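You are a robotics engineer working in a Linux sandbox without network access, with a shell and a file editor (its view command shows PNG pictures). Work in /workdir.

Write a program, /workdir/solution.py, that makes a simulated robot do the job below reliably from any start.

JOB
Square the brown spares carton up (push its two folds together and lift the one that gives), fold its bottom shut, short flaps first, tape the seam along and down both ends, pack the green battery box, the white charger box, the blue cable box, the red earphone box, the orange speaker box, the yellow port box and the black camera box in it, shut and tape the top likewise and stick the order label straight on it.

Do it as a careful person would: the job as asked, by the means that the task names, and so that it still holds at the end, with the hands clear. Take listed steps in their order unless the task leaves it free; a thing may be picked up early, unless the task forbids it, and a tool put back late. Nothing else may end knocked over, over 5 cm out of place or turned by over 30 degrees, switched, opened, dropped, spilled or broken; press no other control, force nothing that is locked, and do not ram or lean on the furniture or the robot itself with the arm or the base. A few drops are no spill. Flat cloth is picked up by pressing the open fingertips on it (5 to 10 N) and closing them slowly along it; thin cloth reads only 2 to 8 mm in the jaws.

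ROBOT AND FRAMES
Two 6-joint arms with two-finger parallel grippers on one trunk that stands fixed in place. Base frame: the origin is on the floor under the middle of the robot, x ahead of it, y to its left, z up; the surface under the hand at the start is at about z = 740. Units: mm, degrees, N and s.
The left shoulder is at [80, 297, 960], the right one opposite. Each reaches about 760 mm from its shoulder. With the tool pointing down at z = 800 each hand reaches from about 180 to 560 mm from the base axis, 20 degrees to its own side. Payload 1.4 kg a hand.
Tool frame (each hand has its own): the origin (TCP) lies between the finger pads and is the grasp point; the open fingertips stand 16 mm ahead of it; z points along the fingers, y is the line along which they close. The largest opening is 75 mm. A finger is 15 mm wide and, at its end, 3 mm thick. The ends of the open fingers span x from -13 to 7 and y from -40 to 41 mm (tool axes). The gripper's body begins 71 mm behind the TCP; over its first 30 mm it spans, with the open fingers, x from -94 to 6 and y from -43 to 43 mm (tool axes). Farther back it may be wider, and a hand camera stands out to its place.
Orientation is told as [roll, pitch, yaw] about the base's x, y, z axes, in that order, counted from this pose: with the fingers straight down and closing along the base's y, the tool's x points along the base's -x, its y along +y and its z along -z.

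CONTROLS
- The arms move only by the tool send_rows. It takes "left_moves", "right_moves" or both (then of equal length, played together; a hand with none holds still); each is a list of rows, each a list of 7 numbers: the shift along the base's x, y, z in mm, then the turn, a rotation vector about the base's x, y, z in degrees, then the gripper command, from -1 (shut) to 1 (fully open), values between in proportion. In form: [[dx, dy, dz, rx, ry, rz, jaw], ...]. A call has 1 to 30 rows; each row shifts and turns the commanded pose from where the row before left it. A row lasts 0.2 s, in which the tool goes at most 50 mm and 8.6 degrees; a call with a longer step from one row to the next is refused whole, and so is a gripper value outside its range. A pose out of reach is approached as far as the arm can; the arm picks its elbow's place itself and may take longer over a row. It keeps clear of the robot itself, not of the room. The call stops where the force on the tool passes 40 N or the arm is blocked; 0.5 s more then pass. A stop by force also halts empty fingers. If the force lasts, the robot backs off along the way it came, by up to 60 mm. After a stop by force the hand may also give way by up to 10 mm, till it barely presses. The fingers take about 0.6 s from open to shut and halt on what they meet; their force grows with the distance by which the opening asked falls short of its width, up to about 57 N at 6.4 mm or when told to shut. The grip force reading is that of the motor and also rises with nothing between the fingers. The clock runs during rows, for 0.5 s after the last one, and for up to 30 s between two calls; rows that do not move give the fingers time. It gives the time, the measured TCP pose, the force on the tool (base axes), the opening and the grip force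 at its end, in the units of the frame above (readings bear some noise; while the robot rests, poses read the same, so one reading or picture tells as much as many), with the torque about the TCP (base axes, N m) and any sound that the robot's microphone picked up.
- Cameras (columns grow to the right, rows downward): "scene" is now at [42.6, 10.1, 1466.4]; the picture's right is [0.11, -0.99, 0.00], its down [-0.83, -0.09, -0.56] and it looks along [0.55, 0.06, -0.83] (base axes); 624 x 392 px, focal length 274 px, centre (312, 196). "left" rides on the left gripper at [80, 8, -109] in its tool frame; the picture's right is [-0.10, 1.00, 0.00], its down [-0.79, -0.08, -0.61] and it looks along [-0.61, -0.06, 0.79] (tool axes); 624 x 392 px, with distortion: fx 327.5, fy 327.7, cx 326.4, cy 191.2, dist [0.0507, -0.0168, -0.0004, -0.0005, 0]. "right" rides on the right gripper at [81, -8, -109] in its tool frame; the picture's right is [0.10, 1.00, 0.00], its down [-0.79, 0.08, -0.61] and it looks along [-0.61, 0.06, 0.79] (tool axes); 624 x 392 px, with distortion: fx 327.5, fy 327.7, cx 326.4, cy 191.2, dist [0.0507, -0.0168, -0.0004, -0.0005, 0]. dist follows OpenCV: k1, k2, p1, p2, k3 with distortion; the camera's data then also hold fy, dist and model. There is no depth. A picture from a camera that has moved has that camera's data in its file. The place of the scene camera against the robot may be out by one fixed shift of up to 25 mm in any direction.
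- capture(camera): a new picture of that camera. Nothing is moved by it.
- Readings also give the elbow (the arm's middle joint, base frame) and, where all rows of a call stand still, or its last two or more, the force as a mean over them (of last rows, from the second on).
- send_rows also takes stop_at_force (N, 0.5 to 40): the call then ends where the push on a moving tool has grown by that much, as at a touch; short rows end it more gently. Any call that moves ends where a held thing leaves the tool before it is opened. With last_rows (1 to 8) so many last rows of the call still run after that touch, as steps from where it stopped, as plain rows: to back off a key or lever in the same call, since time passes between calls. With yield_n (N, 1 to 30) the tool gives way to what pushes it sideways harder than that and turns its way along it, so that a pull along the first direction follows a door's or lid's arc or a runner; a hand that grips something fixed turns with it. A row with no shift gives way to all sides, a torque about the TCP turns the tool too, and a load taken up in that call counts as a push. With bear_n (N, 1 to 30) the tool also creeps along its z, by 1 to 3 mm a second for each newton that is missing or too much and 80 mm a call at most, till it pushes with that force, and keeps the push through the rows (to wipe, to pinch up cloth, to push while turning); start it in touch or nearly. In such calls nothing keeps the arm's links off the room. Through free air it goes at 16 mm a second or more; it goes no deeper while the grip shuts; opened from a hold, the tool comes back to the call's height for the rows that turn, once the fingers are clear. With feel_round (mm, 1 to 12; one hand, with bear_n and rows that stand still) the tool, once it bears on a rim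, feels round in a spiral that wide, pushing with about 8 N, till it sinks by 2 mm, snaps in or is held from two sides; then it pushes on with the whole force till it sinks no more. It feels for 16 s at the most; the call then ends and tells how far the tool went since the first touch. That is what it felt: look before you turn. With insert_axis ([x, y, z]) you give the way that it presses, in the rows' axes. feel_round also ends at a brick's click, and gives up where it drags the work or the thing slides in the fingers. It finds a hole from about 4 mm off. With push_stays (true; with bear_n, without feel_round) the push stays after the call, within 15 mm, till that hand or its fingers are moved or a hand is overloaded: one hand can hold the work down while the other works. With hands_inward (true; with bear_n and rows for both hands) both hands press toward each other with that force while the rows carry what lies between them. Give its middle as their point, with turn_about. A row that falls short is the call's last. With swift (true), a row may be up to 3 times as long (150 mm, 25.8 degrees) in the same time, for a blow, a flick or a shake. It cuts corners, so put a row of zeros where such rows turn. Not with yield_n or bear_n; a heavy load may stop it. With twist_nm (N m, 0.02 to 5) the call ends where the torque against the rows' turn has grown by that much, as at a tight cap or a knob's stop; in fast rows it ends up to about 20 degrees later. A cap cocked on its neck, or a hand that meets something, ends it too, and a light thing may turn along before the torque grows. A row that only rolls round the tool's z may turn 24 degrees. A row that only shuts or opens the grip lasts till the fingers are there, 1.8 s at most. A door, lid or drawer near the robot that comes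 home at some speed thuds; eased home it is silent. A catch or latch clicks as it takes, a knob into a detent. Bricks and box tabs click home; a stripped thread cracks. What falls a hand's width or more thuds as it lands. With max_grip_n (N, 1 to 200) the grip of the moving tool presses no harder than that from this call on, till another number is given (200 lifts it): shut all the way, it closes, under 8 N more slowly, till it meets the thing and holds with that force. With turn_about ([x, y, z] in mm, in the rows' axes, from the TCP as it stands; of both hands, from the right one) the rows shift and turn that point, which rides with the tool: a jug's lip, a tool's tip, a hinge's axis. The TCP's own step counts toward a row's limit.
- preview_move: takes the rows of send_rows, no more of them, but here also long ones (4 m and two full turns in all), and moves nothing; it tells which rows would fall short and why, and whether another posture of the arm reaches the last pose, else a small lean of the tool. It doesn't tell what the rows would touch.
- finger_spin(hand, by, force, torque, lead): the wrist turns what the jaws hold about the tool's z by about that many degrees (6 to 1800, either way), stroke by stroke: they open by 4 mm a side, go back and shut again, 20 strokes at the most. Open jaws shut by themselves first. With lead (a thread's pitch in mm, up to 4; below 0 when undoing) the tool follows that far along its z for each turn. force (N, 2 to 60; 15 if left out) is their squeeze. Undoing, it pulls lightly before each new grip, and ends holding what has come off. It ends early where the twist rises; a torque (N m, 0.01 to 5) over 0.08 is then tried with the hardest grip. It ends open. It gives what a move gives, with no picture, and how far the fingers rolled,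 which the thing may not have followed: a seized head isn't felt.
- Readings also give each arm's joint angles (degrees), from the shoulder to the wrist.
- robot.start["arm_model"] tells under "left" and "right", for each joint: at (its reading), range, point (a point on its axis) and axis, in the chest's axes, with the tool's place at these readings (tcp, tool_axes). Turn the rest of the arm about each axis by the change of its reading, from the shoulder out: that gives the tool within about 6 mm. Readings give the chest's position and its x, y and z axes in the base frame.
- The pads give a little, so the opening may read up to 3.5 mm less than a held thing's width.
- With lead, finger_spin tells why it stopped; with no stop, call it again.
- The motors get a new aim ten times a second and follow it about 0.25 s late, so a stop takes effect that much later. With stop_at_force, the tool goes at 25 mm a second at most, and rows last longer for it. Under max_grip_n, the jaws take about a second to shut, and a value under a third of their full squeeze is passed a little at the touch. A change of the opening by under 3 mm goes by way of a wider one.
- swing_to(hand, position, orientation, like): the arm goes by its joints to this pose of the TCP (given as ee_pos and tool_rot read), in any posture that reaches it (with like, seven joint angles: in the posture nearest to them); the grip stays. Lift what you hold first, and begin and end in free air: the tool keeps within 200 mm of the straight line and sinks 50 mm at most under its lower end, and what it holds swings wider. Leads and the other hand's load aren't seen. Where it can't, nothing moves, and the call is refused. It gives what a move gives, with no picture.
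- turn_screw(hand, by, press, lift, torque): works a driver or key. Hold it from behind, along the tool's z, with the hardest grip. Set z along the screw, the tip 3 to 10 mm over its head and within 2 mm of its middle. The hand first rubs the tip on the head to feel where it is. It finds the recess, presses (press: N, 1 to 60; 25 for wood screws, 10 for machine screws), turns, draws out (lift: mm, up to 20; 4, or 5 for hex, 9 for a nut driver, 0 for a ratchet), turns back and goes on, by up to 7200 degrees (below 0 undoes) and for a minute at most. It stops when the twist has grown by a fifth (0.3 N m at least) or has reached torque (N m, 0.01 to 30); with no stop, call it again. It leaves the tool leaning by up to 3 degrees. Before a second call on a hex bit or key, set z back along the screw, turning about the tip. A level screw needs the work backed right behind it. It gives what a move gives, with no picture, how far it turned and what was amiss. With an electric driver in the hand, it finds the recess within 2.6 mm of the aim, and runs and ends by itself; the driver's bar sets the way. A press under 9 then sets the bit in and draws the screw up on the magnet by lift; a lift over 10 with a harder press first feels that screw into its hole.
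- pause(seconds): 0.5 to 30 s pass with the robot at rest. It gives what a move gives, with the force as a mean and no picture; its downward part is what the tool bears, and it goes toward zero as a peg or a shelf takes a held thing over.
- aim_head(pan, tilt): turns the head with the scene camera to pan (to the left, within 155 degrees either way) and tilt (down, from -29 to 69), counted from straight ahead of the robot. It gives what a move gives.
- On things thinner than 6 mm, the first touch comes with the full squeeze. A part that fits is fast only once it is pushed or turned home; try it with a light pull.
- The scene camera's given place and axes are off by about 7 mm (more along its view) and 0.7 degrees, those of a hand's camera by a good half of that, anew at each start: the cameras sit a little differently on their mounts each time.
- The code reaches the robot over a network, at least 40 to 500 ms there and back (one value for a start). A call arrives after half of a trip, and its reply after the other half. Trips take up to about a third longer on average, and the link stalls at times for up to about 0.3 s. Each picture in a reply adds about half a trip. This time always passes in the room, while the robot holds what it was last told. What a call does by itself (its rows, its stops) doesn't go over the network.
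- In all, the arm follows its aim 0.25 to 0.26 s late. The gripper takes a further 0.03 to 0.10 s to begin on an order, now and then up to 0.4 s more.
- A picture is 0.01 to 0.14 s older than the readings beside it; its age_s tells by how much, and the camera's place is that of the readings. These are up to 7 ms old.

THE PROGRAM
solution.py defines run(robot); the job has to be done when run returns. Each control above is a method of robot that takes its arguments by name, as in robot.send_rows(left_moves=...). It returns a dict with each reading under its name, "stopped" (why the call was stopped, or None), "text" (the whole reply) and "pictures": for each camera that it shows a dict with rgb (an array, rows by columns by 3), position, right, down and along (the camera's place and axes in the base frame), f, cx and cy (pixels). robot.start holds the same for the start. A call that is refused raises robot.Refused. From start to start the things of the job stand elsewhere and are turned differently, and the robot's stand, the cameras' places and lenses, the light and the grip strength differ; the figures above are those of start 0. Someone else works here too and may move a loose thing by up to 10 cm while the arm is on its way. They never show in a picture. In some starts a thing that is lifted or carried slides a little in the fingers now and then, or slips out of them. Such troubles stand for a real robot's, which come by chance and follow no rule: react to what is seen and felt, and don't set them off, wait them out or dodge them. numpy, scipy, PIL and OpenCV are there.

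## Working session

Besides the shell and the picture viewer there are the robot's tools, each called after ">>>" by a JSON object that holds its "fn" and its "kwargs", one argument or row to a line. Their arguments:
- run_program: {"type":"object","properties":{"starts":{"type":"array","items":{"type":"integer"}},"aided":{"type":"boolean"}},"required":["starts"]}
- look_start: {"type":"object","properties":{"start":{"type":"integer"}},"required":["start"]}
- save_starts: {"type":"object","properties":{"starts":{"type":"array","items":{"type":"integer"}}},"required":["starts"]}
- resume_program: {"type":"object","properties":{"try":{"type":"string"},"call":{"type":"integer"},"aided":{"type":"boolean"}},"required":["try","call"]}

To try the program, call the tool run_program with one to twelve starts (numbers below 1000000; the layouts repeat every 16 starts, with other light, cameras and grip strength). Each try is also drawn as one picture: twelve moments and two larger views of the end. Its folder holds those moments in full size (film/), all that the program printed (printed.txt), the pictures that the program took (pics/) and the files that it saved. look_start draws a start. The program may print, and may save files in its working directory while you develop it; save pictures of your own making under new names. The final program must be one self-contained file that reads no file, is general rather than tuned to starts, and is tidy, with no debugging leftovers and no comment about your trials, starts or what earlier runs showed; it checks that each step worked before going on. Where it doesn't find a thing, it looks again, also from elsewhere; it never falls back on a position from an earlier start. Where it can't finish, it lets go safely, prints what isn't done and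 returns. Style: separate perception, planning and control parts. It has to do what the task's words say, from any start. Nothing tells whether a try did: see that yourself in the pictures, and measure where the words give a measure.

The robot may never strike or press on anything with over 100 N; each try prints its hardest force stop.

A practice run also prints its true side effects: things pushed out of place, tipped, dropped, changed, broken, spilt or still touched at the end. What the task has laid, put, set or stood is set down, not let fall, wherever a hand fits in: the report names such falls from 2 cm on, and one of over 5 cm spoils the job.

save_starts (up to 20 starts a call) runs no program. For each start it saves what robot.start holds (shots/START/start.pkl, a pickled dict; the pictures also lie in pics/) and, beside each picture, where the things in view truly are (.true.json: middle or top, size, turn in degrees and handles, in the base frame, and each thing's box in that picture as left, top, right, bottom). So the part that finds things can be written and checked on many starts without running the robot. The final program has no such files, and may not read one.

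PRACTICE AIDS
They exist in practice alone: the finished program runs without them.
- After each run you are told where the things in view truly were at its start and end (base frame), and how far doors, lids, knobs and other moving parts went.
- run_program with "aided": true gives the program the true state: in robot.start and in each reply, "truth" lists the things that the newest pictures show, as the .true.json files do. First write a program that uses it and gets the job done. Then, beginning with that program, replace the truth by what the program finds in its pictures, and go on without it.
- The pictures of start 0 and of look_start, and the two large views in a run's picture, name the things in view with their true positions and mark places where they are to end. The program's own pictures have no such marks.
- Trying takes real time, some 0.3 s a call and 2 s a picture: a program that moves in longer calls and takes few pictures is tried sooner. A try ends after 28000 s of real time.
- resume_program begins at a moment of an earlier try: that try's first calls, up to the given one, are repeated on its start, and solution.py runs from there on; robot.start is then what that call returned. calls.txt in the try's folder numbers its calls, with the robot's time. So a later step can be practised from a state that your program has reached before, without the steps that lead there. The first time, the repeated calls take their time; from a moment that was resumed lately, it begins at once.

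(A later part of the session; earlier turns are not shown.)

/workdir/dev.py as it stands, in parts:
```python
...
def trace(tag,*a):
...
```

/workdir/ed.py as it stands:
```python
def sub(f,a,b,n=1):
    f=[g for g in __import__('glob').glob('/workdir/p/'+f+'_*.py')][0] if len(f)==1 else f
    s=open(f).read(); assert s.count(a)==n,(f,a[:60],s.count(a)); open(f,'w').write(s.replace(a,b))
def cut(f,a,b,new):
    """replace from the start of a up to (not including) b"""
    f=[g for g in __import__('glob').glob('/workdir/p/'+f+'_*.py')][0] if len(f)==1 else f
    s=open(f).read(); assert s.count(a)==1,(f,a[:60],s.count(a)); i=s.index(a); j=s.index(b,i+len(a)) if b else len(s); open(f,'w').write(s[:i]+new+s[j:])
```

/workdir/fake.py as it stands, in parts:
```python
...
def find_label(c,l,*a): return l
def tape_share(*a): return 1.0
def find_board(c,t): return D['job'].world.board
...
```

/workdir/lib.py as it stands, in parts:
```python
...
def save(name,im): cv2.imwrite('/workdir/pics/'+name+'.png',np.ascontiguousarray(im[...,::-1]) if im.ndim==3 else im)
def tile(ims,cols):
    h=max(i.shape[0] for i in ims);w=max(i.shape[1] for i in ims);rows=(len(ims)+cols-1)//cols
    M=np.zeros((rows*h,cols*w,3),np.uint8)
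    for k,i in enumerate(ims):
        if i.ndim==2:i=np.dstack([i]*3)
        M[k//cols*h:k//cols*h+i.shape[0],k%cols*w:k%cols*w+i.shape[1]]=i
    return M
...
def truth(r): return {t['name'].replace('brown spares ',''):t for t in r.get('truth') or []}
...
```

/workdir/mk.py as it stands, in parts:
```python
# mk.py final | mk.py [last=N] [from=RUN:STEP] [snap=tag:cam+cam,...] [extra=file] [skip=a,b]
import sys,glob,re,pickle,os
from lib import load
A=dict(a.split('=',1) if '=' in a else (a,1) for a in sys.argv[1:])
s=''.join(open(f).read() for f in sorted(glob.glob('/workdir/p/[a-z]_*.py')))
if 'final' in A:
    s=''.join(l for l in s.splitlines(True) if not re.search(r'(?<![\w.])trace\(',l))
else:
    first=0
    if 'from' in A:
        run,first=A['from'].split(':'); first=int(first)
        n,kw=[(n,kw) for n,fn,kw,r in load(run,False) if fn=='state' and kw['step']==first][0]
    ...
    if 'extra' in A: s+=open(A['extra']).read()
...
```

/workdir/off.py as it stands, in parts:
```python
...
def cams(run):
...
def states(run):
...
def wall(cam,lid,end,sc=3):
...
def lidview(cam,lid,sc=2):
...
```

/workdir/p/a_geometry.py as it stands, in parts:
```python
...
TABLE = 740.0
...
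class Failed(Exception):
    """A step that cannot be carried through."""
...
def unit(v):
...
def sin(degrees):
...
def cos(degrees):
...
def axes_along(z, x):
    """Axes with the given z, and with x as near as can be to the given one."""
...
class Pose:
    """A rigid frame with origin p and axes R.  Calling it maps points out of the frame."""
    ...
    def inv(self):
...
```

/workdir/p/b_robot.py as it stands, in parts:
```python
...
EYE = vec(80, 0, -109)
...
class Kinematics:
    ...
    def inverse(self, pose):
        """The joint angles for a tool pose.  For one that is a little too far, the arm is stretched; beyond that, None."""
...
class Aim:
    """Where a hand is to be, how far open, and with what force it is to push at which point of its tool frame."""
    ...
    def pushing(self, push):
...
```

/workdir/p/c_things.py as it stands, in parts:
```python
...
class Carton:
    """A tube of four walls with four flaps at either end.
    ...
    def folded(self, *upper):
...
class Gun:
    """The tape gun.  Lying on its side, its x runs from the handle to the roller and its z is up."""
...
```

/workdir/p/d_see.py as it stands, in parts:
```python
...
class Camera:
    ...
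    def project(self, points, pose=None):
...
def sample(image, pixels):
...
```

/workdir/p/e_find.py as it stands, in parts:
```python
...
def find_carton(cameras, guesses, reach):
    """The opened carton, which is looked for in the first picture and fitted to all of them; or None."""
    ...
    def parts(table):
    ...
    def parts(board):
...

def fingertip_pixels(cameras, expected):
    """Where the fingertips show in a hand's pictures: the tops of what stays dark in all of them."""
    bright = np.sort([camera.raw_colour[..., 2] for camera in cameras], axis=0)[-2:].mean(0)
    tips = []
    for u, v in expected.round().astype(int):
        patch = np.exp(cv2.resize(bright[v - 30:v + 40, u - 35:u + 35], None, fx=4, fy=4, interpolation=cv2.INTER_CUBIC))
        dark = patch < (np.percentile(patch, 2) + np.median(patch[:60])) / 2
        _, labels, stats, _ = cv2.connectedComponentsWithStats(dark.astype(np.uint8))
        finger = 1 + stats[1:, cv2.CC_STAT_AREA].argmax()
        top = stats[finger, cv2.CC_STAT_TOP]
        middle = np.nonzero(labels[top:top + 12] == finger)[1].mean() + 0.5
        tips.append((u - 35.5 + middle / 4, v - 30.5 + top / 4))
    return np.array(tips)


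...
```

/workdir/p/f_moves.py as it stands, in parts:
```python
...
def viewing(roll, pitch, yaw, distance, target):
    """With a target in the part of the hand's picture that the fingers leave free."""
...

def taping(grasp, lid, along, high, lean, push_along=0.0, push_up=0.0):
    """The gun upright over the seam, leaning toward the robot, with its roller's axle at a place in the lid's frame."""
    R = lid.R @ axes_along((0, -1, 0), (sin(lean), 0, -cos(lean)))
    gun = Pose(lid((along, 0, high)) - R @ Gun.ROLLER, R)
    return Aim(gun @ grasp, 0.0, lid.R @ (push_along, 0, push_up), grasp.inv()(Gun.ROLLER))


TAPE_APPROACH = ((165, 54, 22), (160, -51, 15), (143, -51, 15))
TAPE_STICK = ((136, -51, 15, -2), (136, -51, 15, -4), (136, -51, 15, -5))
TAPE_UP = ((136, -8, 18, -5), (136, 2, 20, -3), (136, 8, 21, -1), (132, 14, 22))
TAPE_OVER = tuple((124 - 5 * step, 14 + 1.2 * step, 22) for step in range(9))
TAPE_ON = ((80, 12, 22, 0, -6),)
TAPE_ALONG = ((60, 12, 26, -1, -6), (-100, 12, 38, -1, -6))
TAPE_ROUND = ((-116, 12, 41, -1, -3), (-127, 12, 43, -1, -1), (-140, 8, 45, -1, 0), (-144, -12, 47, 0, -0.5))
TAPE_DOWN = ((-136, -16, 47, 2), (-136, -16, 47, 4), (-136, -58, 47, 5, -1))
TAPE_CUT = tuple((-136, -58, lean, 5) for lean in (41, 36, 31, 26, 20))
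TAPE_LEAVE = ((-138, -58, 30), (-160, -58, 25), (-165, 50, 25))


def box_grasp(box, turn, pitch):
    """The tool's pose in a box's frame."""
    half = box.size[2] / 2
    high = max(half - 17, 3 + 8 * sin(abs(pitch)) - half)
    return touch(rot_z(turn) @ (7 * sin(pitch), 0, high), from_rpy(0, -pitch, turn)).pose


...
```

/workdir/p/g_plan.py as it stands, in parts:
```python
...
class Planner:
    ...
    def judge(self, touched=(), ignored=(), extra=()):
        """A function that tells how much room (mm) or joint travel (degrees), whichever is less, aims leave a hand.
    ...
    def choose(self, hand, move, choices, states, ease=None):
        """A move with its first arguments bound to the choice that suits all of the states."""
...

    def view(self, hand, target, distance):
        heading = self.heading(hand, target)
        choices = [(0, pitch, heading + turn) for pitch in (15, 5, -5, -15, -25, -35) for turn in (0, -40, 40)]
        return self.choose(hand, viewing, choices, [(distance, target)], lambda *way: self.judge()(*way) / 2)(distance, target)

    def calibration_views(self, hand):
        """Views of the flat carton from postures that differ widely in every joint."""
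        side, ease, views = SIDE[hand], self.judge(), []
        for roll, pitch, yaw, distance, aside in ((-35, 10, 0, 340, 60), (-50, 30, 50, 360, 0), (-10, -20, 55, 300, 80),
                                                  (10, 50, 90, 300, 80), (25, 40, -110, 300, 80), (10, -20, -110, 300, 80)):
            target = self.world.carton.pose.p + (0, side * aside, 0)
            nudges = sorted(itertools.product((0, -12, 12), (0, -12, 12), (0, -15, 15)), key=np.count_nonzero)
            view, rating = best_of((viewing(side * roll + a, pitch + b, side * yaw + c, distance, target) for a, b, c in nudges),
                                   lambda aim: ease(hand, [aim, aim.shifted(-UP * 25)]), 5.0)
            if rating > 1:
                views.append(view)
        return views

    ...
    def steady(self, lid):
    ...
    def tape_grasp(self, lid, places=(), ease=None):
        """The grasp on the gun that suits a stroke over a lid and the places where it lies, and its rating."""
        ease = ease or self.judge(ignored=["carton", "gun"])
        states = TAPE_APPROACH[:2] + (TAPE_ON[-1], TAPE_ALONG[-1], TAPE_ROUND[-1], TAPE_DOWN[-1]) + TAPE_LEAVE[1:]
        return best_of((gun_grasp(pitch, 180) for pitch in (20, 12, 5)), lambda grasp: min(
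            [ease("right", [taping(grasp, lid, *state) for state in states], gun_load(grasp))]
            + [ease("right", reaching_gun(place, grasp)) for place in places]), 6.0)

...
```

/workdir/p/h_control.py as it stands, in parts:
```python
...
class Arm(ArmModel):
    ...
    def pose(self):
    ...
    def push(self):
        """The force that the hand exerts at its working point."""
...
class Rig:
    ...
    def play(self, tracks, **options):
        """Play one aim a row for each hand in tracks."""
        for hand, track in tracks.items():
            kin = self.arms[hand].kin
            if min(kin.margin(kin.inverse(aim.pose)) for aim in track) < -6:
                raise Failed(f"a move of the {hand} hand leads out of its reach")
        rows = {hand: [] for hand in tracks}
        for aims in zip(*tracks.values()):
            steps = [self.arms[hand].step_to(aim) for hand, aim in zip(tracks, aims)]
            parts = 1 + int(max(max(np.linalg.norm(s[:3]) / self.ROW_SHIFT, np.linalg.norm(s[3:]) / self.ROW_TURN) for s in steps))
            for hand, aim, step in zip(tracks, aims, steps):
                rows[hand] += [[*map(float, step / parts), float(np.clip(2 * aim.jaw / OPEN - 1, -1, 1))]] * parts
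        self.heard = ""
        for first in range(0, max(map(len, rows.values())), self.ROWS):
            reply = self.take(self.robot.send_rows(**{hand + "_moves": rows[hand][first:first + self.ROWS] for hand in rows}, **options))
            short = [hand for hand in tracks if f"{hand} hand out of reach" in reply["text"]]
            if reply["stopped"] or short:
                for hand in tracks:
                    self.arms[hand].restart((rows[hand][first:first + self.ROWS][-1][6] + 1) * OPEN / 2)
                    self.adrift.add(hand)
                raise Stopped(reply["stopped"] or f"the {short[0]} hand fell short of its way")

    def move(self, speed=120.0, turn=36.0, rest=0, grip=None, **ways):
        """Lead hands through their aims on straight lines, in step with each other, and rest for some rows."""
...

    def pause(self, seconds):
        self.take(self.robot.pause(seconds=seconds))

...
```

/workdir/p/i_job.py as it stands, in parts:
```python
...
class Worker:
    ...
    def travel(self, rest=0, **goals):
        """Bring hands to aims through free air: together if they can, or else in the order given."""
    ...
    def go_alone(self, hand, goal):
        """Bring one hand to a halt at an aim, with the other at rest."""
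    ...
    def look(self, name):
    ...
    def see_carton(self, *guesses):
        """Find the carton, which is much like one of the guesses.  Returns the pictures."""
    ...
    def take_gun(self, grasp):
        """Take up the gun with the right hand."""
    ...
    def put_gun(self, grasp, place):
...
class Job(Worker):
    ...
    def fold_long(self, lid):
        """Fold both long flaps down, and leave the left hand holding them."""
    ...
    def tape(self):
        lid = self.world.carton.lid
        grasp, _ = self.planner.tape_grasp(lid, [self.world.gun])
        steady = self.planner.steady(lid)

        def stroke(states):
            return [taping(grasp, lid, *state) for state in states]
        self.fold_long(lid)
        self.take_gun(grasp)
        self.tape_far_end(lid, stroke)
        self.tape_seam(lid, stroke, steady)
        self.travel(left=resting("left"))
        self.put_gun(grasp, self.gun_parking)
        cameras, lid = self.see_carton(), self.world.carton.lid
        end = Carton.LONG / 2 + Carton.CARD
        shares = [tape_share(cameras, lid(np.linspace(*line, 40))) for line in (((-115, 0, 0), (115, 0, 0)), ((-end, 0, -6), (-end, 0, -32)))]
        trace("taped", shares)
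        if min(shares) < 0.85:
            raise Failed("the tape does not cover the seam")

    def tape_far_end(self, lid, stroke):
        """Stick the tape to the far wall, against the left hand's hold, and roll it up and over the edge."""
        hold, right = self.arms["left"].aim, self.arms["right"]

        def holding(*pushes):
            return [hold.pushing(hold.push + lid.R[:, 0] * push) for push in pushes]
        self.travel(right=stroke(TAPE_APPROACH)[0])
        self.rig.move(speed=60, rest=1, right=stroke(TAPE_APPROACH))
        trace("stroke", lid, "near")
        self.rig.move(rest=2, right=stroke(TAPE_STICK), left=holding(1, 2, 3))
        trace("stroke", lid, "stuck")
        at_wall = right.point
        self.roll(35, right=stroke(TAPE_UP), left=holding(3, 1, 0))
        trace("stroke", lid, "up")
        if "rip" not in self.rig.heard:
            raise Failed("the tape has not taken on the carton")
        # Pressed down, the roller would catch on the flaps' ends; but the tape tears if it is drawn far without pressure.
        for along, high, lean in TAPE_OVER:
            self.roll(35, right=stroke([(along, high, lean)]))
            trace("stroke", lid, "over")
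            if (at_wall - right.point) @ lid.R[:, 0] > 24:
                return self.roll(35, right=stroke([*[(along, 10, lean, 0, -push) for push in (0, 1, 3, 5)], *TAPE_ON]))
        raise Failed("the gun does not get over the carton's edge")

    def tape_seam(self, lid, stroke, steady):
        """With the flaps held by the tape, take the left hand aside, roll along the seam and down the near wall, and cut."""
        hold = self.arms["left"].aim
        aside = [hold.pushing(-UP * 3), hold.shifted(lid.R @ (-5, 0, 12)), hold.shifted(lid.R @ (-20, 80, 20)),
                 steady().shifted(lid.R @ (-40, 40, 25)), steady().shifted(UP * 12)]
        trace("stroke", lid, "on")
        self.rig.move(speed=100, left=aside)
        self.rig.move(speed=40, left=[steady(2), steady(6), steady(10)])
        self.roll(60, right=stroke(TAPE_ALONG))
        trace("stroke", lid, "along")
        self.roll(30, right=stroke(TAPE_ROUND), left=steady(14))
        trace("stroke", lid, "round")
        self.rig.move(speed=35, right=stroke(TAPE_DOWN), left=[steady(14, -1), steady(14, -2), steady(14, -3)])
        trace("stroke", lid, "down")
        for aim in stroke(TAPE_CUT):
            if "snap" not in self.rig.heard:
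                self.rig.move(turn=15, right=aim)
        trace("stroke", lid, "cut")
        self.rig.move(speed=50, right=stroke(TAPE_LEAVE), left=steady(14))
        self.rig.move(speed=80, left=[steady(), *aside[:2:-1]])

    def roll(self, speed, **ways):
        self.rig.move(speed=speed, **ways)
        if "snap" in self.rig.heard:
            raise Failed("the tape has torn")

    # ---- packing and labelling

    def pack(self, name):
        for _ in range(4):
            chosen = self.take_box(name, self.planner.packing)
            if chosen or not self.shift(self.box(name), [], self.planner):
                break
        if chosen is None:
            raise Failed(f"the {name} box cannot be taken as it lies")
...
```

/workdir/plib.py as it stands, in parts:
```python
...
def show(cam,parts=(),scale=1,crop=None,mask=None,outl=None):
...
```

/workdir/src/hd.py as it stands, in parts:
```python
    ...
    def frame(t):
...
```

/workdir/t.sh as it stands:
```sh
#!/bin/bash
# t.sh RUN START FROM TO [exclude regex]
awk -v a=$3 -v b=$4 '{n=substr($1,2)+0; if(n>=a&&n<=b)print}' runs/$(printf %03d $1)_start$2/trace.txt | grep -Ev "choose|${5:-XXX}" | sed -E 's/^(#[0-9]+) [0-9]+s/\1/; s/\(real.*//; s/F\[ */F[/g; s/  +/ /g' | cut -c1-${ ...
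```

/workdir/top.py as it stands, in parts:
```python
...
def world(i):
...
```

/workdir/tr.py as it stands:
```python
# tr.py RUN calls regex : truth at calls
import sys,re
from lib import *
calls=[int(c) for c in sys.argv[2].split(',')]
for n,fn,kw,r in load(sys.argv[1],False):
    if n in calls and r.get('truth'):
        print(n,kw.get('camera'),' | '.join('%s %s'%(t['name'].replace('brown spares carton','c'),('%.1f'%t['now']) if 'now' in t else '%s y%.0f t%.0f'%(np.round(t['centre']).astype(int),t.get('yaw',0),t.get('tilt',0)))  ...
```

View /workdir/pics/o.png

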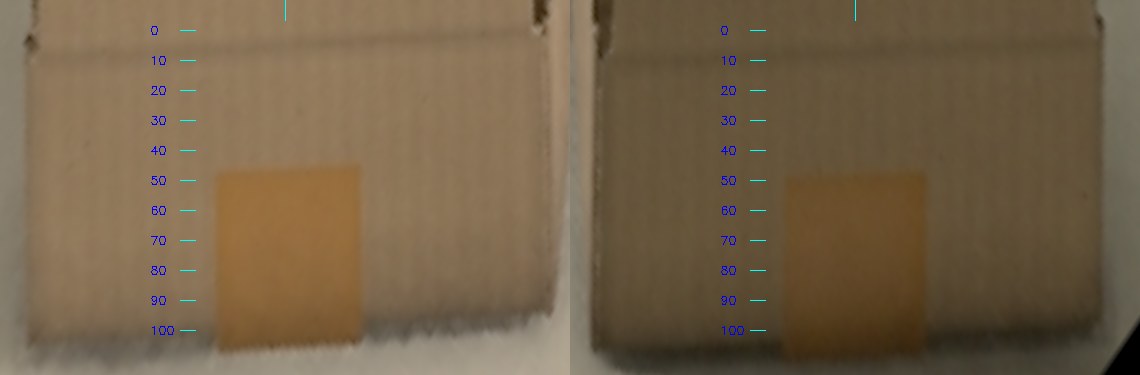

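```bash
cd /workdir && cat > e1.py <<'EOF'
from ed import *
sub('g','''    def calibration_views(self, hand):''','''    def far_wall_view(self, lid):
        """The right hand's view of the carton's wall at the far end of the seam."""
        target = lid((Carton.LONG / 2, 0, -25))

        def facing(choice):
            return unit(viewing(*choice, 300, target).pose(EYE) - target) @ lid.R[:, 0]
        choices = sorted(itertools.product(range(-60, 31, 15), range(-60, 16, 15), range(60, 136, 15)), key=lambda choice: abs(facing(choice) - 0.6))
        return self.choose("right", viewing, choices, [(300, target)], lambda *way: self.judge()(*way) / 2)(300, target)

    def calibration_views(self, hand):''')
EOF
PYTHONPATH=. python3 e1.py; cat > d1.py <<'EOF'
from off import *
for run,st in (('43',20),('42',9),('40',9)):
    j=states(run)[st]; lid=j.world.carton.lid; t=time.time(); a=j.planner.far_wall_view(lid); print(time.time()-t,lid.inv()(a.pose(EYE)),j.arms['right'].kin.inverse(a.pose))
EOF
OMP_NUM_THREADS=1 timeout 200 python3 d1.py
cat > x1.py <<'EOF'
def after(j):
    lid=j.world.carton.lid; grasp,_=j.planner.tape_grasp(lid,[j.world.gun]); R=j.arms['right']
    def stroke(states): return [taping(grasp,lid,*s) for s in states]
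    j.fold_long(lid); j.take_gun(grasp); hold=j.arms['left'].aim
    def holding(*ps): return [hold.pushing(hold.push+lid.R[:,0]*p) for p in ps]
    j.travel(right=stroke(TAPE_APPROACH)[0])
    for z in (-47,-41,-35,-29):
        j.rig.move(speed=60,rest=1,right=stroke([(170,20,18),(165,z,15),(151,z,15)])); trace('stroke',lid,'near')
        j.rig.move(speed=30,rest=1,right=stroke([(136,z,15)])); trace('stroke',lid,'touch')
        j.rig.move(rest=2,right=stroke([(136,z,15,-p) for p in (2,4,5)]),left=holding(1,2,3)); trace('stroke',lid,'stuck')
        for zz in range(z+10,5,10): j.rig.move(speed=35,right=stroke([(136,zz,15,-5)])); trace('stroke',lid,'up')
        j.rig.move(speed=40,right=stroke([(136,zz,15,-2),(136,zz,15),(150,zz,15)]),left=holding(1,0)); trace('stroke',lid,'off')
        j.rig.move(speed=40,right=stroke([(165,zz,15)])); trace('stroke',lid,'off')
        j.rig.move(speed=40,right=stroke([(195,zz,15)])); trace('stroke',lid,'off')
    j.rig.move(right=stroke([(180,60,22)])); j.put_gun(grasp,j.gun_parking); j.travel(3,right=j.planner.far_wall_view(lid)); j.look('right')
EOF
python3 mk.py from=43_10:20 last=19 extra=x1.py
```

```text
0.046923160552978516 [ 249.2 -269.9   -3.6] [ -2.2  51.3  69.5  58.1  28.3 -97.5]
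0.048766136169433594 [ 243.  -262.6   51.8] [  1.4  33.   72.1  60.1  38.3 -98.2]
0.08520674705505371 [ 180.9 -290.1   21.2] [ -6.1  14.1 109.3  25.6  32.9 -92.3]
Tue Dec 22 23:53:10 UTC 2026
resume at call 340
```

>>> {"fn": "resume_program", "kwargs": {
  "try": "043_start10",
  "call": 340,
  "aided": true
}}

```text
start 10: the program ran to its end; ended at 830 s after 67 calls; force stops 0; side effects: pk carton back top is still touched; pk carton front top is still touched; picture: runs/044_start10/film.png
truly, at the start (base frame, mm): brown spares carton middle [435.0, 95.0, 742.0], turned -90.0 degrees; green battery box middle [506.0, 274.0, 749.0], turned 47.0 degrees; brown spares carton inside top [390.0, 95.0, 828.0], turned -90.0 degrees; white charger box middle [635.0, 372.0, 757.0], turned 108.0 degrees; blue cable box middle [637.0, 126.0, 752.0], turned 145.0 degrees; red earphone box middle [317.0, 343.0, 754.0], turned -175.0 degrees; orange speaker box middle [418.0, 407.0, 753.0], turned 38.0 degrees; yellow port box middle [334.0, -258.0, 750.0], turned -87.0 degrees; black camera box middle [650.0, 221.0, 751.0], turned -41.0 degrees; order label middle [671.0, -288.0, 815.0], turned -132.0 degrees; brown spares carton back bottom flap middle [341.0, -75.0, 752.0], turned to 0.0 degrees (shut 90.0, open 0.0); brown spares carton front bottom flap middle [341.0, 95.0, 742.0], turned to 0.0 degrees (shut 90.0, open 0.0); brown spares carton back wall middle [435.0, -75.0, 752.0], turned to 178.0 degrees (shut 90.0, open 0.0); brown spares carton left bottom flap middle [345.0, 130.0, 749.0], turned to 0.0 degrees (shut 90.0, open 0.0); brown spares carton left wall middle [435.0, 130.0, 749.0], turned to 2.0 degrees (shut 90.0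, open 0.0); brown spares carton back top flap middle [529.0, -75.0, 752.0], turned to 0.0 degrees (shut 90.0, open 0.0)
truly, at the end (base frame, mm): brown spares carton middle [468.0, 102.0, 792.0], turned -24.0 degrees; green battery box middle [512.0, 18.0, 756.0], turned 65.0 degrees; white charger box middle [423.0, -5.0, 760.0], turned 69.0 degrees; blue cable box middle [487.0, -39.0, 759.0], turned 66.0 degrees; red earphone box middle [451.0, 52.0, 757.0], turned -111.0 degrees; orange speaker box middle [421.0, -6.0, 790.0], turned 67.0 degrees; yellow port box middle [360.0, 19.0, 757.0], turned 65.0 degrees; black camera box middle [446.0, 54.0, 782.0], turned -113.0 degrees; order label middle [671.0, -288.0, 815.0], turned -132.0 degrees; brown spares carton left top flap middle [363.0, 54.0, 839.0], turned to 90.0 degrees (shut 90.0, open 0.0); brown spares carton front top flap middle [451.0, 63.0, 843.0], turned to 90.3 degrees (shut 90.0, open 0.0); brown spares carton back top flap middle [419.0, -19.0, 843.0], turned to 90.3 degrees (shut 90.0, open 0.0); brown spares carton left wall middle [323.0, 70.0, 792.0], turned to 88.6 degrees (shut 90.0, open 0.0); brown spares carton left bottom flap middle [363.0, 54.0, 745.0], turned to 89.7 degrees (shut 90.0, open 0.0); brown spares carton back wall middle [402.0, -59.0, 792.0], turned to 91.4 degrees (shut 90.0, open 0.0); brown spares carton front bottom flap middle [451.0, 63.0, 742.0], turned to 90.0 degrees (shut 90.0, open 0.0)
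truly, parts that move: brown spares carton back bottom flap turns from 90 (shut) to 0 (open) degrees: 0 at the start, 0 to 90 on the way, 90 at the end; brown spares carton front bottom flap turns from 90 (shut) to 0 (open) degrees: 0 at the start, 0 to 90 on the way, 90 at the end; brown spares carton back wall turns from 90 (shut) to 0 (open) degrees: 178 at the start, 91.3 to 178 on the way, 91.4 at the end; brown spares carton left bottom flap turns from 90 (shut) to 0 (open) degrees: 0 at the start, 0 to 89.8 on the way, 89.7 at the end; brown spares carton left wall turns from 90 (shut) to 0 (open) degrees: 2 at the start, 2 to 88.7 on the way, 88.6 at the end; brown spares carton back top flap turns from 90 (shut) to 0 (open) degrees: 0 at the start, -2 to 90.3 on the way, 90.3 at the end; brown spares carton front top flap turns from 90 (shut) to 0 (open) degrees: 1.1 at the start, 0.5 to 90.3 on the way, 90.3 at the end; brown spares carton left top flap turns from 90 (shut) to 0 (open) degrees: -0.4 at the start, -0.4 to 145.8 on the way, 90 at the end
#407 830s end real 128 cpu 1
```

```bash
cd /workdir && W=60 ./t.sh 44 10 357 900 'long [0-8]|carton 1' | sed 's/ l\[.*//' | head -150
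```

```text
#357 took R(miss[0,-5,-1] F[0.1 1.1 -0.6] w21.6) 24
#360 stroke near r[147,-3,-53] F[0.4 1.2 -0.4]
#361 stroke touch r[135,-4,-53] F[0.3 1.7 -1.2]
#362 !! heard: rip
#362 stroke stuck r[140,-1,-50] F[-5.1 0.5 -0.4]
#363 !! heard: snap, rip
#363 stroke up r[140,-1,-44] F[-5.3 -0. 0.1]
#364 !! heard: rip
#364 stroke up r[140,-1,-32] F[-5.2 0.2 -0.1]
#365 stroke up r[140,-1,-22] F[-5.2 0.1 -0.2]
#366 !! heard: rip
#366 stroke up r[140,-1,-12] F[-5.2 0.1 -0.1]
#367 stroke up r[139,-1,-3] F[-5.2 0.2 0. ]
#368 stroke off r[145,-2,9] F[1.1 2.7 -3.4]
#369 stroke off r[163,-2,7] F[0.8 2.5 -3. ]
#370 stroke off r[193,-1,7] F[0.5 1.4 -1.8]
#371 !! heard: snap
#371 stroke near r[145,-4,-45] F[0.7 1.9 -1.4]
#372 stroke touch r[132,-5,-51] F[0.4 1.5 -0.9]
#373 !! heard: rip
#373 stroke stuck r[140,-2,-46] F[-5.3 0.1 -0.1]
#374 !! heard: rip
#374 stroke up r[139,-2,-35] F[-5.2 0.5 0. ]
#375 stroke up r[140,-1,-26] F[-5.2 0.2 0. ]
#376 stroke up r[140,-2,-19] F[-5.4 -0.2 0.4]
#377 !! heard: rip
#377 stroke up r[140,-1,-8] F[-5.3 -0. 0.2]
#378 stroke off r[146,-1,6] F[1. 2.6 -3.2]
#379 stroke off r[161,-2,1] F[0.7 1.8 -2.5]
#380 stroke off r[195,-1,3] F[0.6 1.7 -2.2]
#381 !! heard: snap
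#381 stroke near r[145,-6,-46] F[0.5 1.3 -0.5]
#382 stroke touch r[133,-6,-44] F[0.5 2.2 -1.3]
#383 !! heard: rip
#383 stroke stuck r[139,-3,-41] F[-5.1 0.7 -0.2]
#384 !! heard: rip
#384 stroke up r[140,-2,-31] F[-5.3 0.3 -0.4]
#385 stroke up r[140,-2,-22] F[-5.3 0.3 -0.1]
#386 !! heard: rip
#386 stroke up r[140,-2,-12] F[-5.3 0.3 -0.2]
#387 stroke off r[146,-1,2] F[1. 2.4 -2.9]
#388 stroke off r[161,-1,-2] F[0.7 1.3 -1.7]
#389 stroke off r[192,1,0] F[0.6 1. -1.6]
#390 !! heard: snap
#390 stroke near r[146,-4,-36] F[0.6 1.6 -1.1]
#391 stroke touch r[134,-4,-38] F[0.4 1.7 -0.9]
#392 !! heard: rip
#392 stroke stuck r[139,-1,-35] F[-5.2 0.2 -0.1]
#393 stroke up r[140,-1,-24] F[-5.2 0.1 -0.2]
#394 !! heard: rip
#394 stroke up r[139,-1,-15] F[-5.2 0. -0.1]
#395 stroke up r[140,-1,-6] F[-5.3 -0.2 0.1]
#396 stroke off r[149,2,7] F[0.9 1.9 -2.7]
#397 stroke off r[164,-1,4] F[0.7 1.7 -2.3]
#398 stroke off r[196,0,5] F[0.4 1.3 -1.7]
#399 !! heard: snap
#403 put R(miss[1,-6,2] F[0.1 1.3 -1.8] w21.6)
#407 end real 128 cpu 1
```

```bash
cd /workdir
cat > e1.py <<'EOF'
from ed import *
cut('f','def taping(','def box_grasp(','''def taping(grasp, lid, along, high, lean, push_along=0.0, push_up=0.0):
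    """The gun upright over the seam, leaning toward the robot, with its roller's axle at a place in the lid's frame.

    On the upright carton it goes no lower than to where the bottom's tape ends.
    """
    R = lid.R @ axes_along((0, -1, 0), (sin(lean), 0, -cos(lean)))
    gun = Pose(lid((along, 0, max(high, TABLE + 60 - lid.p[2]))) - R @ Gun.ROLLER, R)
    return Aim(gun @ grasp, 0.0, lid.R @ (push_along, 0, push_up), grasp.inv()(Gun.ROLLER))


TAPE_APPROACH = ((168, 54, 22), (163, -51, 15), (149, -51, 15))
TAPE_STICK = ((136, -51, 15), (136, -51, 15, -2), (136, -51, 15, -4), (136, -51, 15, -5))
TAPE_UP = ((136, -28, 16, -5), (136, -8, 18, -5), (136, 2, 20, -3), (136, 8, 21, -1), (132, 14, 22))
TAPE_OVER = tuple((124 - 5 * step, 14 + 1.2 * step, 22) for step in range(9))
TAPE_ON = ((80, 12, 22, 0, -6),)
TAPE_ALONG = ((60, 12, 26, -1, -6), (-100, 12, 38, -1, -6))
TAPE_ROUND = ((-116, 12, 41, -1, -3), (-127, 12, 43, -1, -1), (-140, 8, 45, -1, 0), (-144, -10, 47, 0, -0.5),
              (-136, -13, 47, 2), (-136, -13, 47, 4), (-136, -26, 47, 5))
TAPE_DOWN = ((-136, -54, 47, 5, -1),)
TAPE_CUT = tuple((-136, -54, lean, 5) for lean in (41, 36, 31, 26))
TAPE_LEAVE = ((-138, -54, 30), (-160, -54, 25), (-165, 50, 25))


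''')
sub('g','TAPE_ROUND[-1]','TAPE_ROUND[3]')
sub('h','''        self.heard = ""
        for first''','''        for first''')
sub('h','''    def pause(self, seconds):''','''    def listen(self):
        """What has been heard since the last time."""
        heard, self.heard = self.heard, ""
        return heard

    def pause(self, seconds):''')
cut('i','        cameras, lid = self.see_carton(), self.world.carton.lid','        # Pressed down, the roller','''        self.check_tape()

    def check_tape(self):
        cameras, lid = self.see_carton(), self.world.carton.lid
        self.go_alone("right", self.planner.far_wall_view(lid))
        end = Carton.LONG / 2 + Carton.CARD
        lines = ((cameras, (-115, 0, 0), (115, 0, 0)), (cameras[:2], (-end, 0, -6), (-end, 0, -34)), ([self.look("right")], (end, 0, -8), (end, 0, -34)))
        shares = [tape_share(seen_by, lid(np.linspace(*line, 40))) for seen_by, *line in lines]
        trace("taped", shares)
        if min(shares) < 0.85:
            raise Failed("the tape does not cover the seam and both ends")

    def tape_far_end(self, lid, stroke):
        """Stick the tape to the far wall, against the left hand's hold, and roll it up and over the edge."""
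        hold, right = self.arms["left"].aim, self.arms["right"]

        def holding(*pushes):
            return [hold.pushing(hold.push + lid.R[:, 0] * push) for push in pushes]
        self.travel(right=stroke(TAPE_APPROACH)[0])
        self.rig.move(speed=60, right=stroke(TAPE_APPROACH))
        trace("stroke", lid, "near")
        self.rig.listen()
        self.rig.move(speed=35, rest=2, right=stroke(TAPE_STICK), left=holding(0, 1, 2, 3))
        trace("stroke", lid, "stuck")
        at_wall = right.point
        self.rig.move(speed=35, right=stroke(TAPE_UP[:1]))
        heard = self.rig.listen()
        if "rip" not in heard + self.roll(35, right=stroke(TAPE_UP[1:]), left=holding(3, 2, 1, 0)):
            raise Failed("the tape has not taken on the carton")
        trace("stroke", lid, "up")
''')
sub('i','''                return self.roll(35, right=stroke([*[(along, 10, lean, 0, -push) for push in (0, 1, 3, 5)], *TAPE_ON]))
''','''                self.roll(35, right=stroke([*[(along, 10, lean, 0, -push) for push in (0, 1, 3, 5)], *TAPE_ON]))
                return
''')
cut('i','        self.roll(30, right=stroke(TAPE_ROUND)','        trace("stroke", lid, "cut")','''        self.roll(30, right=stroke(TAPE_ROUND), left=[steady(14, -push) for push in (0, 0, 0, 0, 1, 2, 3)])
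        trace("stroke", lid, "round")
        self.rig.move(speed=35, right=stroke(TAPE_DOWN))
        trace("stroke", lid, "down")
        self.rig.listen()
        for aim in stroke(TAPE_CUT):
            self.rig.move(turn=15, right=aim)
            if "snap" in self.rig.listen():
                break
''')
cut('i','    def roll(self','    # ---- packing','''    def roll(self, speed, **ways):
        """A move during which the tape has to stay whole.  Returns what is heard."""
        self.rig.move(speed=speed, **ways)
        heard = self.rig.listen()
        if "snap" in heard:
            raise Failed("the tape has torn")
        return heard

''')
EOF
PYTHONPATH=. python3 e1.py && export OMP_NUM_THREADS=1 && timeout 550 python3 fake.py all 'XXX' 2>&1 | tail -30; python3 mk.py from=43_10:20
```

```text
7(7) 21:Stopped, as the right hand has no room for its move. 
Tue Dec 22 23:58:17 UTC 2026
resume at call 340
```

>>> {"fn": "resume_program", "kwargs": {
  "try": "043_start10",
  "call": 340,
  "aided": true
}}

```text
start 10: the program ran to its end; ended at 1036 s after 155 calls; force stops 0; side effects: none; picture: runs/045_start10/film.png
truly, at the start (base frame, mm): brown spares carton middle [435.0, 95.0, 742.0], turned -90.0 degrees; green battery box middle [506.0, 274.0, 749.0], turned 47.0 degrees; brown spares carton inside top [390.0, 95.0, 828.0], turned -90.0 degrees; white charger box middle [635.0, 372.0, 757.0], turned 108.0 degrees; blue cable box middle [637.0, 126.0, 752.0], turned 145.0 degrees; red earphone box middle [317.0, 343.0, 754.0], turned -175.0 degrees; orange speaker box middle [418.0, 407.0, 753.0], turned 38.0 degrees; yellow port box middle [334.0, -258.0, 750.0], turned -87.0 degrees; black camera box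 middle [650.0, 221.0, 751.0], turned -41.0 degrees; order label middle [671.0, -288.0, 815.0], turned -132.0 degrees; brown spares carton back bottom flap middle [341.0, -75.0, 752.0], turned to 0.0 degrees (shut 90.0, open 0.0); brown spares carton front bottom flap middle [341.0, 95.0, 742.0], turned to 0.0 degrees (shut 90.0, open 0.0); brown spares carton back wall middle [435.0, -75.0, 752.0], turned to 178.0 degrees (shut 90.0, open 0.0); brown spares carton left bottom flap middle [345.0, 130.0, 749.0], turned to 0.0 degrees (shut 90.0, open 0.0); brown spares carton left wall middle [435.0, 130.0, 749.0], turned to 2.0 degrees (shut 90.0, open 0.0); brown spares carton back top flap middle [529.0, -75.0, 752.0], turned to 0.0 degrees (shut 90.0, open 0.0)
truly, at the end (base frame, mm): brown spares carton middle [477.0, 99.0, 792.0], turned -25.0 degrees; order label middle [671.0, -288.0, 815.0], turned -132.0 degrees; red tape gun middle [393.0, -362.0, 769.0], turned 91.0 degrees; brown spares carton left top flap middle [371.0, 53.0, 839.0], turned to 90.0 degrees (shut 90.0, open 0.0); brown spares carton left wall middle [332.0, 70.0, 792.0], turned to 88.5 degrees (shut 90.0, open 0.0); brown spares carton front top flap middle [459.0, 59.0, 843.0], turned to 90.3 degrees (shut 90.0, open 0.0); brown spares carton back top flap middle [426.0, -22.0, 843.0], turned to 90.2 degrees (shut 90.0, open 0.0); brown spares carton back wall middle [408.0, -61.0, 792.0], turned to 91.5 degrees (shut 90.0, open 0.0); brown spares carton right top flap middle [514.0, -15.0, 839.0], turned to 90.0 degrees (shut 90.0, open 0.0)
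truly, parts that move: brown spares carton back bottom flap turns from 90 (shut) to 0 (open) degrees: 0 at the start, 0 to 90 on the way, 90 at the end; brown spares carton front bottom flap turns from 90 (shut) to 0 (open) degrees: 0 at the start, 0 to 90 on the way, 90 at the end; brown spares carton back wall turns from 90 (shut) to 0 (open) degrees: 178 at the start, 91.3 to 178 on the way, 91.5 at the end; brown spares carton left bottom flap turns from 90 (shut) to 0 (open) degrees: 0 at the start, 0 to 0 on the way, 0 at the end; brown spares carton left wall turns from 90 (shut) to 0 (open) degrees: 2 at the start, 2 to 88.7 on the way, 88.5 at the end; brown spares carton back top flap turns from 90 (shut) to 0 (open) degrees: 0 at the start, -1.1 to 90.3 on the way, 90.2 at the end; brown spares carton front top flap turns from 90 (shut) to 0 (open) degrees: 0.5 at the start, 0.5 to 90.3 on the way, 90.3 at the end; brown spares carton left top flap turns from 90 (shut) to 0 (open) degrees: 88.6 at the start, 88.6 to 90.1 on the way, 90 at the end
#388 817s failed the tape does not cover the seam and both ends
#439 922s failed the tape does not cover the seam and both ends
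#491 1027s failed the tape does not cover the seam and both ends
Stopped, as the tape does not cover the seam and both ends. Not done: shut and tape the top; stick the label on; put the tape gun back.
#495 1035s end real 274 cpu 3
```

```bash
cd /workdir && ./t.sh 45 10 357 900 'long [0-8]|carton 1' | sed 's/ l\[.*//' | head -150
```

```text
#357 took R(miss[-1,-4,-1] F[0.1 0.9 -0.7] w21.9) 24
#360 stroke near r[143,-4,-51] F[0.6 1.7 -1. ]
#361 !! heard: rip
#361 stroke stuck r[141,-3,-49] F[-5.3 0.6 -0.4]
#362 !! heard: rip
#363 !! heard: rip
#363 stroke up r[131,-3,10] F[0.8 2.4 -2. ]
#364 stroke over r[122,-6,7] F[0.6 2.1 -1.3]
#365 stroke over r[118,-5,9] F[0.4 1.8 -0.9]
#366 stroke over r[114,-6,11] F[0.5 2.3 -1.5]
#367 !! heard: rip
#367 stroke on r[88,-3,11] F[-0.2 1.2 -6.9]
#370 !! heard: rip, rip, rip, rip
#370 stroke along r[-106,-1,11] F[-0.5 0.2 -5.8]
#371 !! heard: rip
#371 stroke round r[-135,-5,-27] F[4.9 0.2 0.6]
#372 !! heard: rip
#372 stroke down r[-135,-9,-52] F[4.4 -0.4 0.7]
#373 !! heard: snap
#373 stroke cut r[-135,-6,-48] F[5. 0.1 0.4]
#379 put R(miss[2,-3,3] F[-0.1 0.9 -2.1] w21.9)
#386 carton 3 0.89 0.66 [427,23,792] h-23 Z[0,0,1] a89 f[90,90,90,90] TRUE e[-2,1,0] r[0,0,0] a88 bt90 ft90 lt90 rt90
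#388 taped (1.00 1.00 0.03)
#388 failed the tape does not cover the seam and both ends
#395 carton 3 0.90 0.56 [427,24,792] h-23 Z[0,0,1] a88 f[90,90,90,90] TRUE e[-3,1,0] r[0,0,0] a88 bt90 ft90 lt90 rt90
#396 gun 1 0.68 0.95 [381,-357,769]/92(e-6,6,0/2)
#401 long 90 L(miss[-10,8,1] F[3.9 -5.2 -7.3] w0.0) R(miss[-3,-7,-1] F[1.6 4. -5.6] w0.1)
#403 held L(miss[1,-5,5] F[2.4 -0.6 -15. ] w37.8)
#406 gun 2 0.78 0.71 [380,-360,769]/93(e-7,4,0/2)
#408 took R(miss[0,-4,3] F[0.4 1.1 -2.5] w21.7) 24
#411 stroke near r[140,-7,-54] F[0.6 1.5 -0.6]
#412 !! heard: rip
#412 stroke stuck r[146,-2,-45] F[-5.1 1.7 -1.6]
#413 !! heard: rip
#414 !! heard: rip
#414 stroke up r[130,-5,9] F[1. 2.8 -2.2]
#415 stroke over r[123,-8,9] F[0.9 3.3 -2.4]
#416 stroke over r[118,-5,10] F[0.5 2.1 -1.3]
#417 !! heard: rip
#417 stroke on r[88,-6,12] F[0.3 3. -8.6]
#420 !! heard: rip, rip, rip, rip
#420 stroke along r[-105,0,12] F[-2.4 -3.5 -2.1]
#421 !! heard: rip
#421 stroke round r[-131,-6,-26] F[3.6 -0.9 1.9]
#422 !! heard: rip
#422 stroke down r[-131,-10,-52] F[3.5 -1. 1.2]
#423 !! heard: rip
#424 !! heard: snap
#424 stroke cut r[-132,-5,-42] F[5.4 1.7 -1.5]
#430 put R(miss[1,-6,5] F[0.3 1.6 -3.8] w21.7)
#437 carton 3 0.90 0.69 [430,21,792] h-24 Z[0,0,1] a88 f[90,90,90,90] TRUE e[-3,0,0] r[0,0,0] a88 bt90 ft90 lt90 rt90
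#439 taped (1.00 1.00 0.00)
#439 failed the tape does not cover the seam and both ends
#446 carton 3 0.90 0.51 [430,23,792] h-23 Z[0,0,1] a88 f[90,90,90,90] TRUE e[-2,2,0] r[0,0,0] a88 bt90 ft90 lt90
#447 gun 1 0.66 0.95 [381,-358,769]/92(e-6,6,0/1)
#452 long 90 L(miss[-10,7,2] F[3.5 -4.2 -6.1] w0.1) R(miss[-1,-6,0] F[0.9 3. -4.8] w0.0)
#454 held L(miss[1,-6,5] F[2.5 -0.6 -14.9] w37.9)
#457 gun 2 0.79 0.72 [380,-360,769]/92(e-7,4,0/2)
#459 took R(miss[1,-6,1] F[0.5 1.1 -2.1] w21.7) 24
#462 stroke near r[140,-9,-56] F[0.5 1.7 -0.3]
#463 !! heard: rip
#463 stroke stuck r[145,-3,-49] F[-5.2 1.6 -1.5]
#464 !! heard: rip
#465 !! heard: rip
#465 stroke up r[131,-4,7] F[0.6 1.9 -1.6]
#466 stroke over r[124,-4,11] F[0.5 1.8 -1.3]
#467 stroke over r[121,-4,11] F[0.5 2.2 -1.7]
#468 stroke over r[115,-4,12] F[0.3 1.5 -1.1]
#469 !! heard: rip
#469 stroke on r[89,-3,13] F[0. 1.8 -7.6]
#472 !! heard: rip, rip, rip, rip
#472 stroke along r[-105,1,13] F[-1.7 -2.1 -3.8]
#473 !! heard: rip
#473 stroke round r[-131,-7,-27] F[3.8 -0.8 1.4]
#474 !! heard: rip
#474 stroke down r[-131,-10,-51] F[3.7 -0.8 0.9]
#476 !! heard: snap
#476 stroke cut r[-132,-6,-43] F[6. 2.6 -2.6]
#482 put R(miss[0,-5,4] F[0.1 1.2 -2. ] w21.7)
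#489 carton 3 0.90 0.69 [434,20,792] h-24 Z[0,0,1] a88 f[90,90,90,90] TRUE e[-2,0,0] r[0,0,0] a88 bt90 ft90 lt90
#491 taped (1.00 1.00 0.00)
#491 failed the tape does not cover the seam and both ends
#495 end real 274 cpu 3
```

```bash
cd /workdir && cat > d1.py <<'EOF'
from off import *
C=cams('45'); j=states('45')[20]; c=j.world.carton.folded(90,90,90,90)
c=find_carton([C[384],C[385],C[386]],[c],120); lid=c.lid
save('o',tile([show(C[388],c.parts()),wall(C[388],lid,1),wall(C[385],lid,-1),lidview(C[384],lid)],2))
for n,e in ((388,1),(385,-1),(384,-1)):
  for y in (0,50,-50): print(n,y,sample(C[n].colour,C[n].project(lid(np.linspace((e*123.5,y,-10),(e*123.5,y,-34),10))[None]))[0].mean(0)*100)
EOF
OMP_NUM_THREADS=1 timeout 200 python3 d1.py
```

```text
388 0 [ 25.7 -23.4 -57.4]
388 50 [ 17.5 -25.7 -70.4]
388 -50 [ 18.8 -27.9 -77.8]
385 0 [ 36.8 -65.1 -47.9]
385 50 [ 16.3 -17.4 -23.6]
385 -50 [ 16.2 -17.7 -36.7]
384 0 [ 31.5 -41.8 -20. ]
384 50 [ 15.8 -14.  -10.1]
384 -50 [ 15.  -15.5 -17.7]
```

View /workdir/pics/o.png

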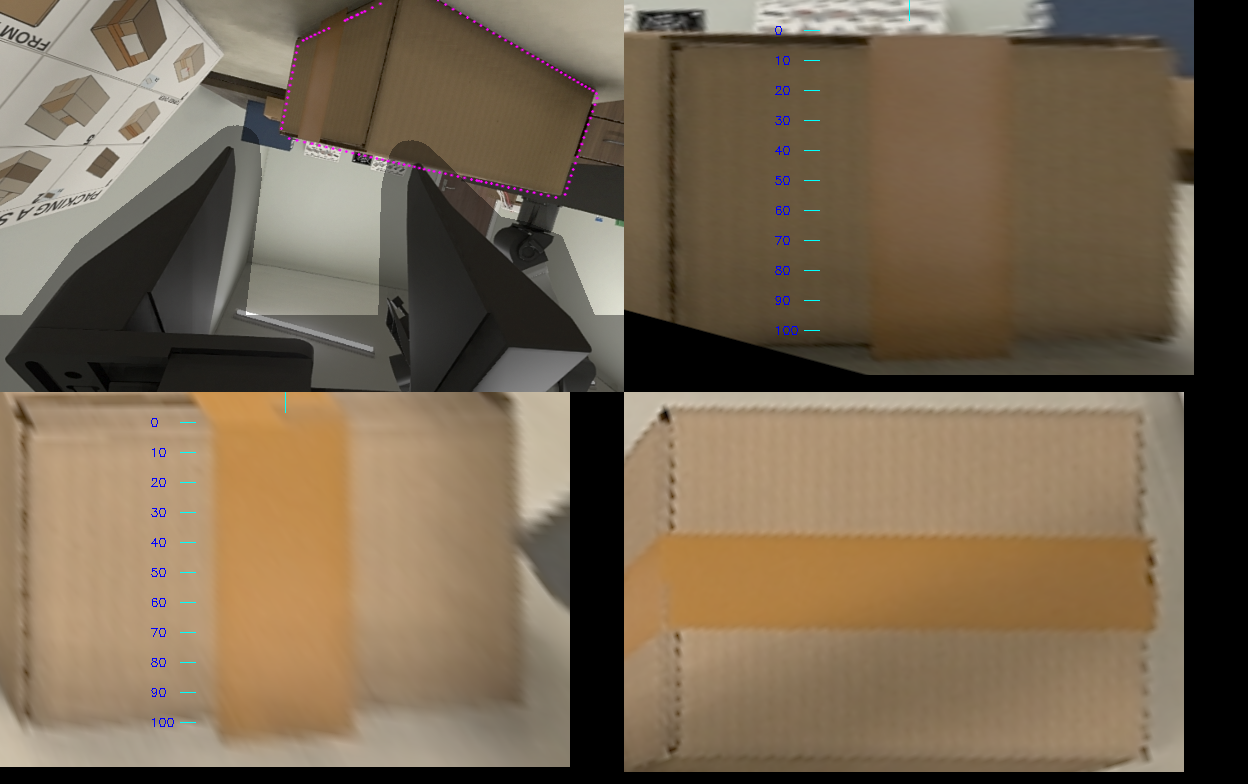

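```bash
cd /workdir && cat > e1.py <<'EOF'
from ed import *
cut('e','def tape_share(','def fingertip_pixels','''def tape_share(camera, lid, start, end):
    """How much of a line in the lid's frame shows tape, which is redder than the card beside it, or else glossy."""
    points = np.linspace(start, end, 40) + np.outer((-52, -44, -6, 0, 6, 44, 52), (0, 1, 0))[:, None]
    colours = sample(camera.colour, camera.project(lid(points)))
    red, blue, bright = (colours[2:5].mean(0) - colours[[0, 1, 5, 6]].mean(0)).T
    return (red + 0.3 * np.abs(blue) + 0.15 * np.maximum(bright, 0) > 0.045).mean()


''')
cut('i','        lines = ((cameras, (-115','        trace("taped"','''        lines = ((cameras, (-115, 0, 0), (115, 0, 0)), (cameras[:2], (-end, 0, -8), (-end, 0, -34)),
                 ([self.look("right")], (end, 0, -10), (end, 0, -34)))
        shares = [max(tape_share(camera, lid, *line) for camera in seen_by) for seen_by, *line in lines]
''')
cut('g','    def view(self, hand','    def far_wall_view','''    def view(self, hand, target, distance):
        heading = self.heading(hand, target)
        choices = [(0, pitch, heading + turn, distance + farther)
                   for farther in (0, 60, 120) for pitch in (15, 5, -5, -15, -25, -35) for turn in (0, -40, 40)]
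        return self.choose(hand, viewing, choices, [(target,)], lambda *way: self.judge()(*way) / 2)(target)

''')
EOF
PYTHONPATH=. python3 e1.py && grep -n tape_share fake.py; export OMP_NUM_THREADS=1 && timeout 550 python3 fake.py all 'XXX' 2>&1 | tail -30; python3 mk.py from=43_10:20 "snap=round label:right+scene"
```

```text
27:def tape_share(*a): return 1.0
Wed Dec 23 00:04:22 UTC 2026
resume at call 340
```

>>> {"fn": "resume_program", "kwargs": {
  "try": "043_start10",
  "call": 340,
  "aided": true
}}

```text
start 10: the program ran to its end; ended at 901 s after 90 calls; force stops 0; side effects: none; picture: runs/046_start10/film.png
truly, at the start (base frame, mm): brown spares carton middle [435.0, 95.0, 742.0], turned -90.0 degrees; green battery box middle [506.0, 274.0, 749.0], turned 47.0 degrees; brown spares carton inside top [390.0, 95.0, 828.0], turned -90.0 degrees; white charger box middle [635.0, 372.0, 757.0], turned 108.0 degrees; blue cable box middle [637.0, 126.0, 752.0], turned 145.0 degrees; red earphone box middle [317.0, 343.0, 754.0], turned -175.0 degrees; orange speaker box middle [418.0, 407.0, 753.0], turned 38.0 degrees; yellow port box middle [334.0, -258.0, 750.0], turned -87.0 degrees; black camera box middle [650.0, 221.0, 751.0], turned -41.0 degrees; order label middle [671.0, -288.0, 815.0], turned -132.0 degrees; brown spares carton back bottom flap middle [341.0, -75.0, 752.0], turned to 0.0 degrees (shut 90.0, open 0.0); brown spares carton front bottom flap middle [341.0, 95.0, 742.0], turned to 0.0 degrees (shut 90.0, open 0.0); brown spares carton back wall middle [435.0, -75.0, 752.0], turned to 178.0 degrees (shut 90.0, open 0.0); brown spares carton left bottom flap middle [345.0, 130.0, 749.0], turned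 to 0.0 degrees (shut 90.0, open 0.0); brown spares carton left wall middle [435.0, 130.0, 749.0], turned to 2.0 degrees (shut 90.0, open 0.0); brown spares carton back top flap middle [529.0, -75.0, 752.0], turned to 0.0 degrees (shut 90.0, open 0.0)
truly, at the end (base frame, mm): brown spares carton middle [469.0, 100.0, 792.0], turned -24.0 degrees; order label middle [434.0, -32.0, 845.0], turned -115.0 degrees; brown spares carton left top flap middle [363.0, 53.0, 839.0], turned to 90.0 degrees (shut 90.0, open 0.0); brown spares carton left wall middle [324.0, 70.0, 792.0], turned to 88.6 degrees (shut 90.0, open 0.0); brown spares carton front top flap middle [451.0, 61.0, 843.0], turned to 90.2 degrees (shut 90.0, open 0.0); red tape gun middle [457.0, -310.0, 769.0], turned 6.0 degrees; brown spares carton back top flap middle [418.0, -20.0, 843.0], turned to 90.2 degrees (shut 90.0, open 0.0); brown spares carton back wall middle [401.0, -60.0, 792.0], turned to 91.4 degrees (shut 90.0, open 0.0); brown spares carton right top flap middle [506.0, -13.0, 839.0], turned to 90.0 degrees (shut 90.0, open 0.0)
truly, parts that move: brown spares carton back bottom flap turns from 90 (shut) to 0 (open) degrees: 0 at the start, 0 to 90 on the way, 90 at the end; brown spares carton front bottom flap turns from 90 (shut) to 0 (open) degrees: 0 at the start, 0 to 90 on the way, 90 at the end; brown spares carton back wall turns from 90 (shut) to 0 (open) degrees: 178 at the start, 91.3 to 178 on the way, 91.4 at the end; brown spares carton left bottom flap turns from 90 (shut) to 0 (open) degrees: 0 at the start, 0 to 0 on the way, 0 at the end; brown spares carton left wall turns from 90 (shut) to 0 (open) degrees: 2 at the start, 2 to 88.7 on the way, 88.6 at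 the end; brown spares carton back top flap turns from 90 (shut) to 0 (open) degrees: 0 at the start, -1.1 to 90.3 on the way, 90.2 at the end; brown spares carton front top flap turns from 90 (shut) to 0 (open) degrees: 0.5 at the start, 0.5 to 90.3 on the way, 90.2 at the end; brown spares carton left top flap turns from 90 (shut) to 0 (open) degrees: 88.6 at the start, 88.6 to 90 on the way, 90 at the end
The order is packed, taped and labelled.
#430 900s end real 171 cpu 1
```

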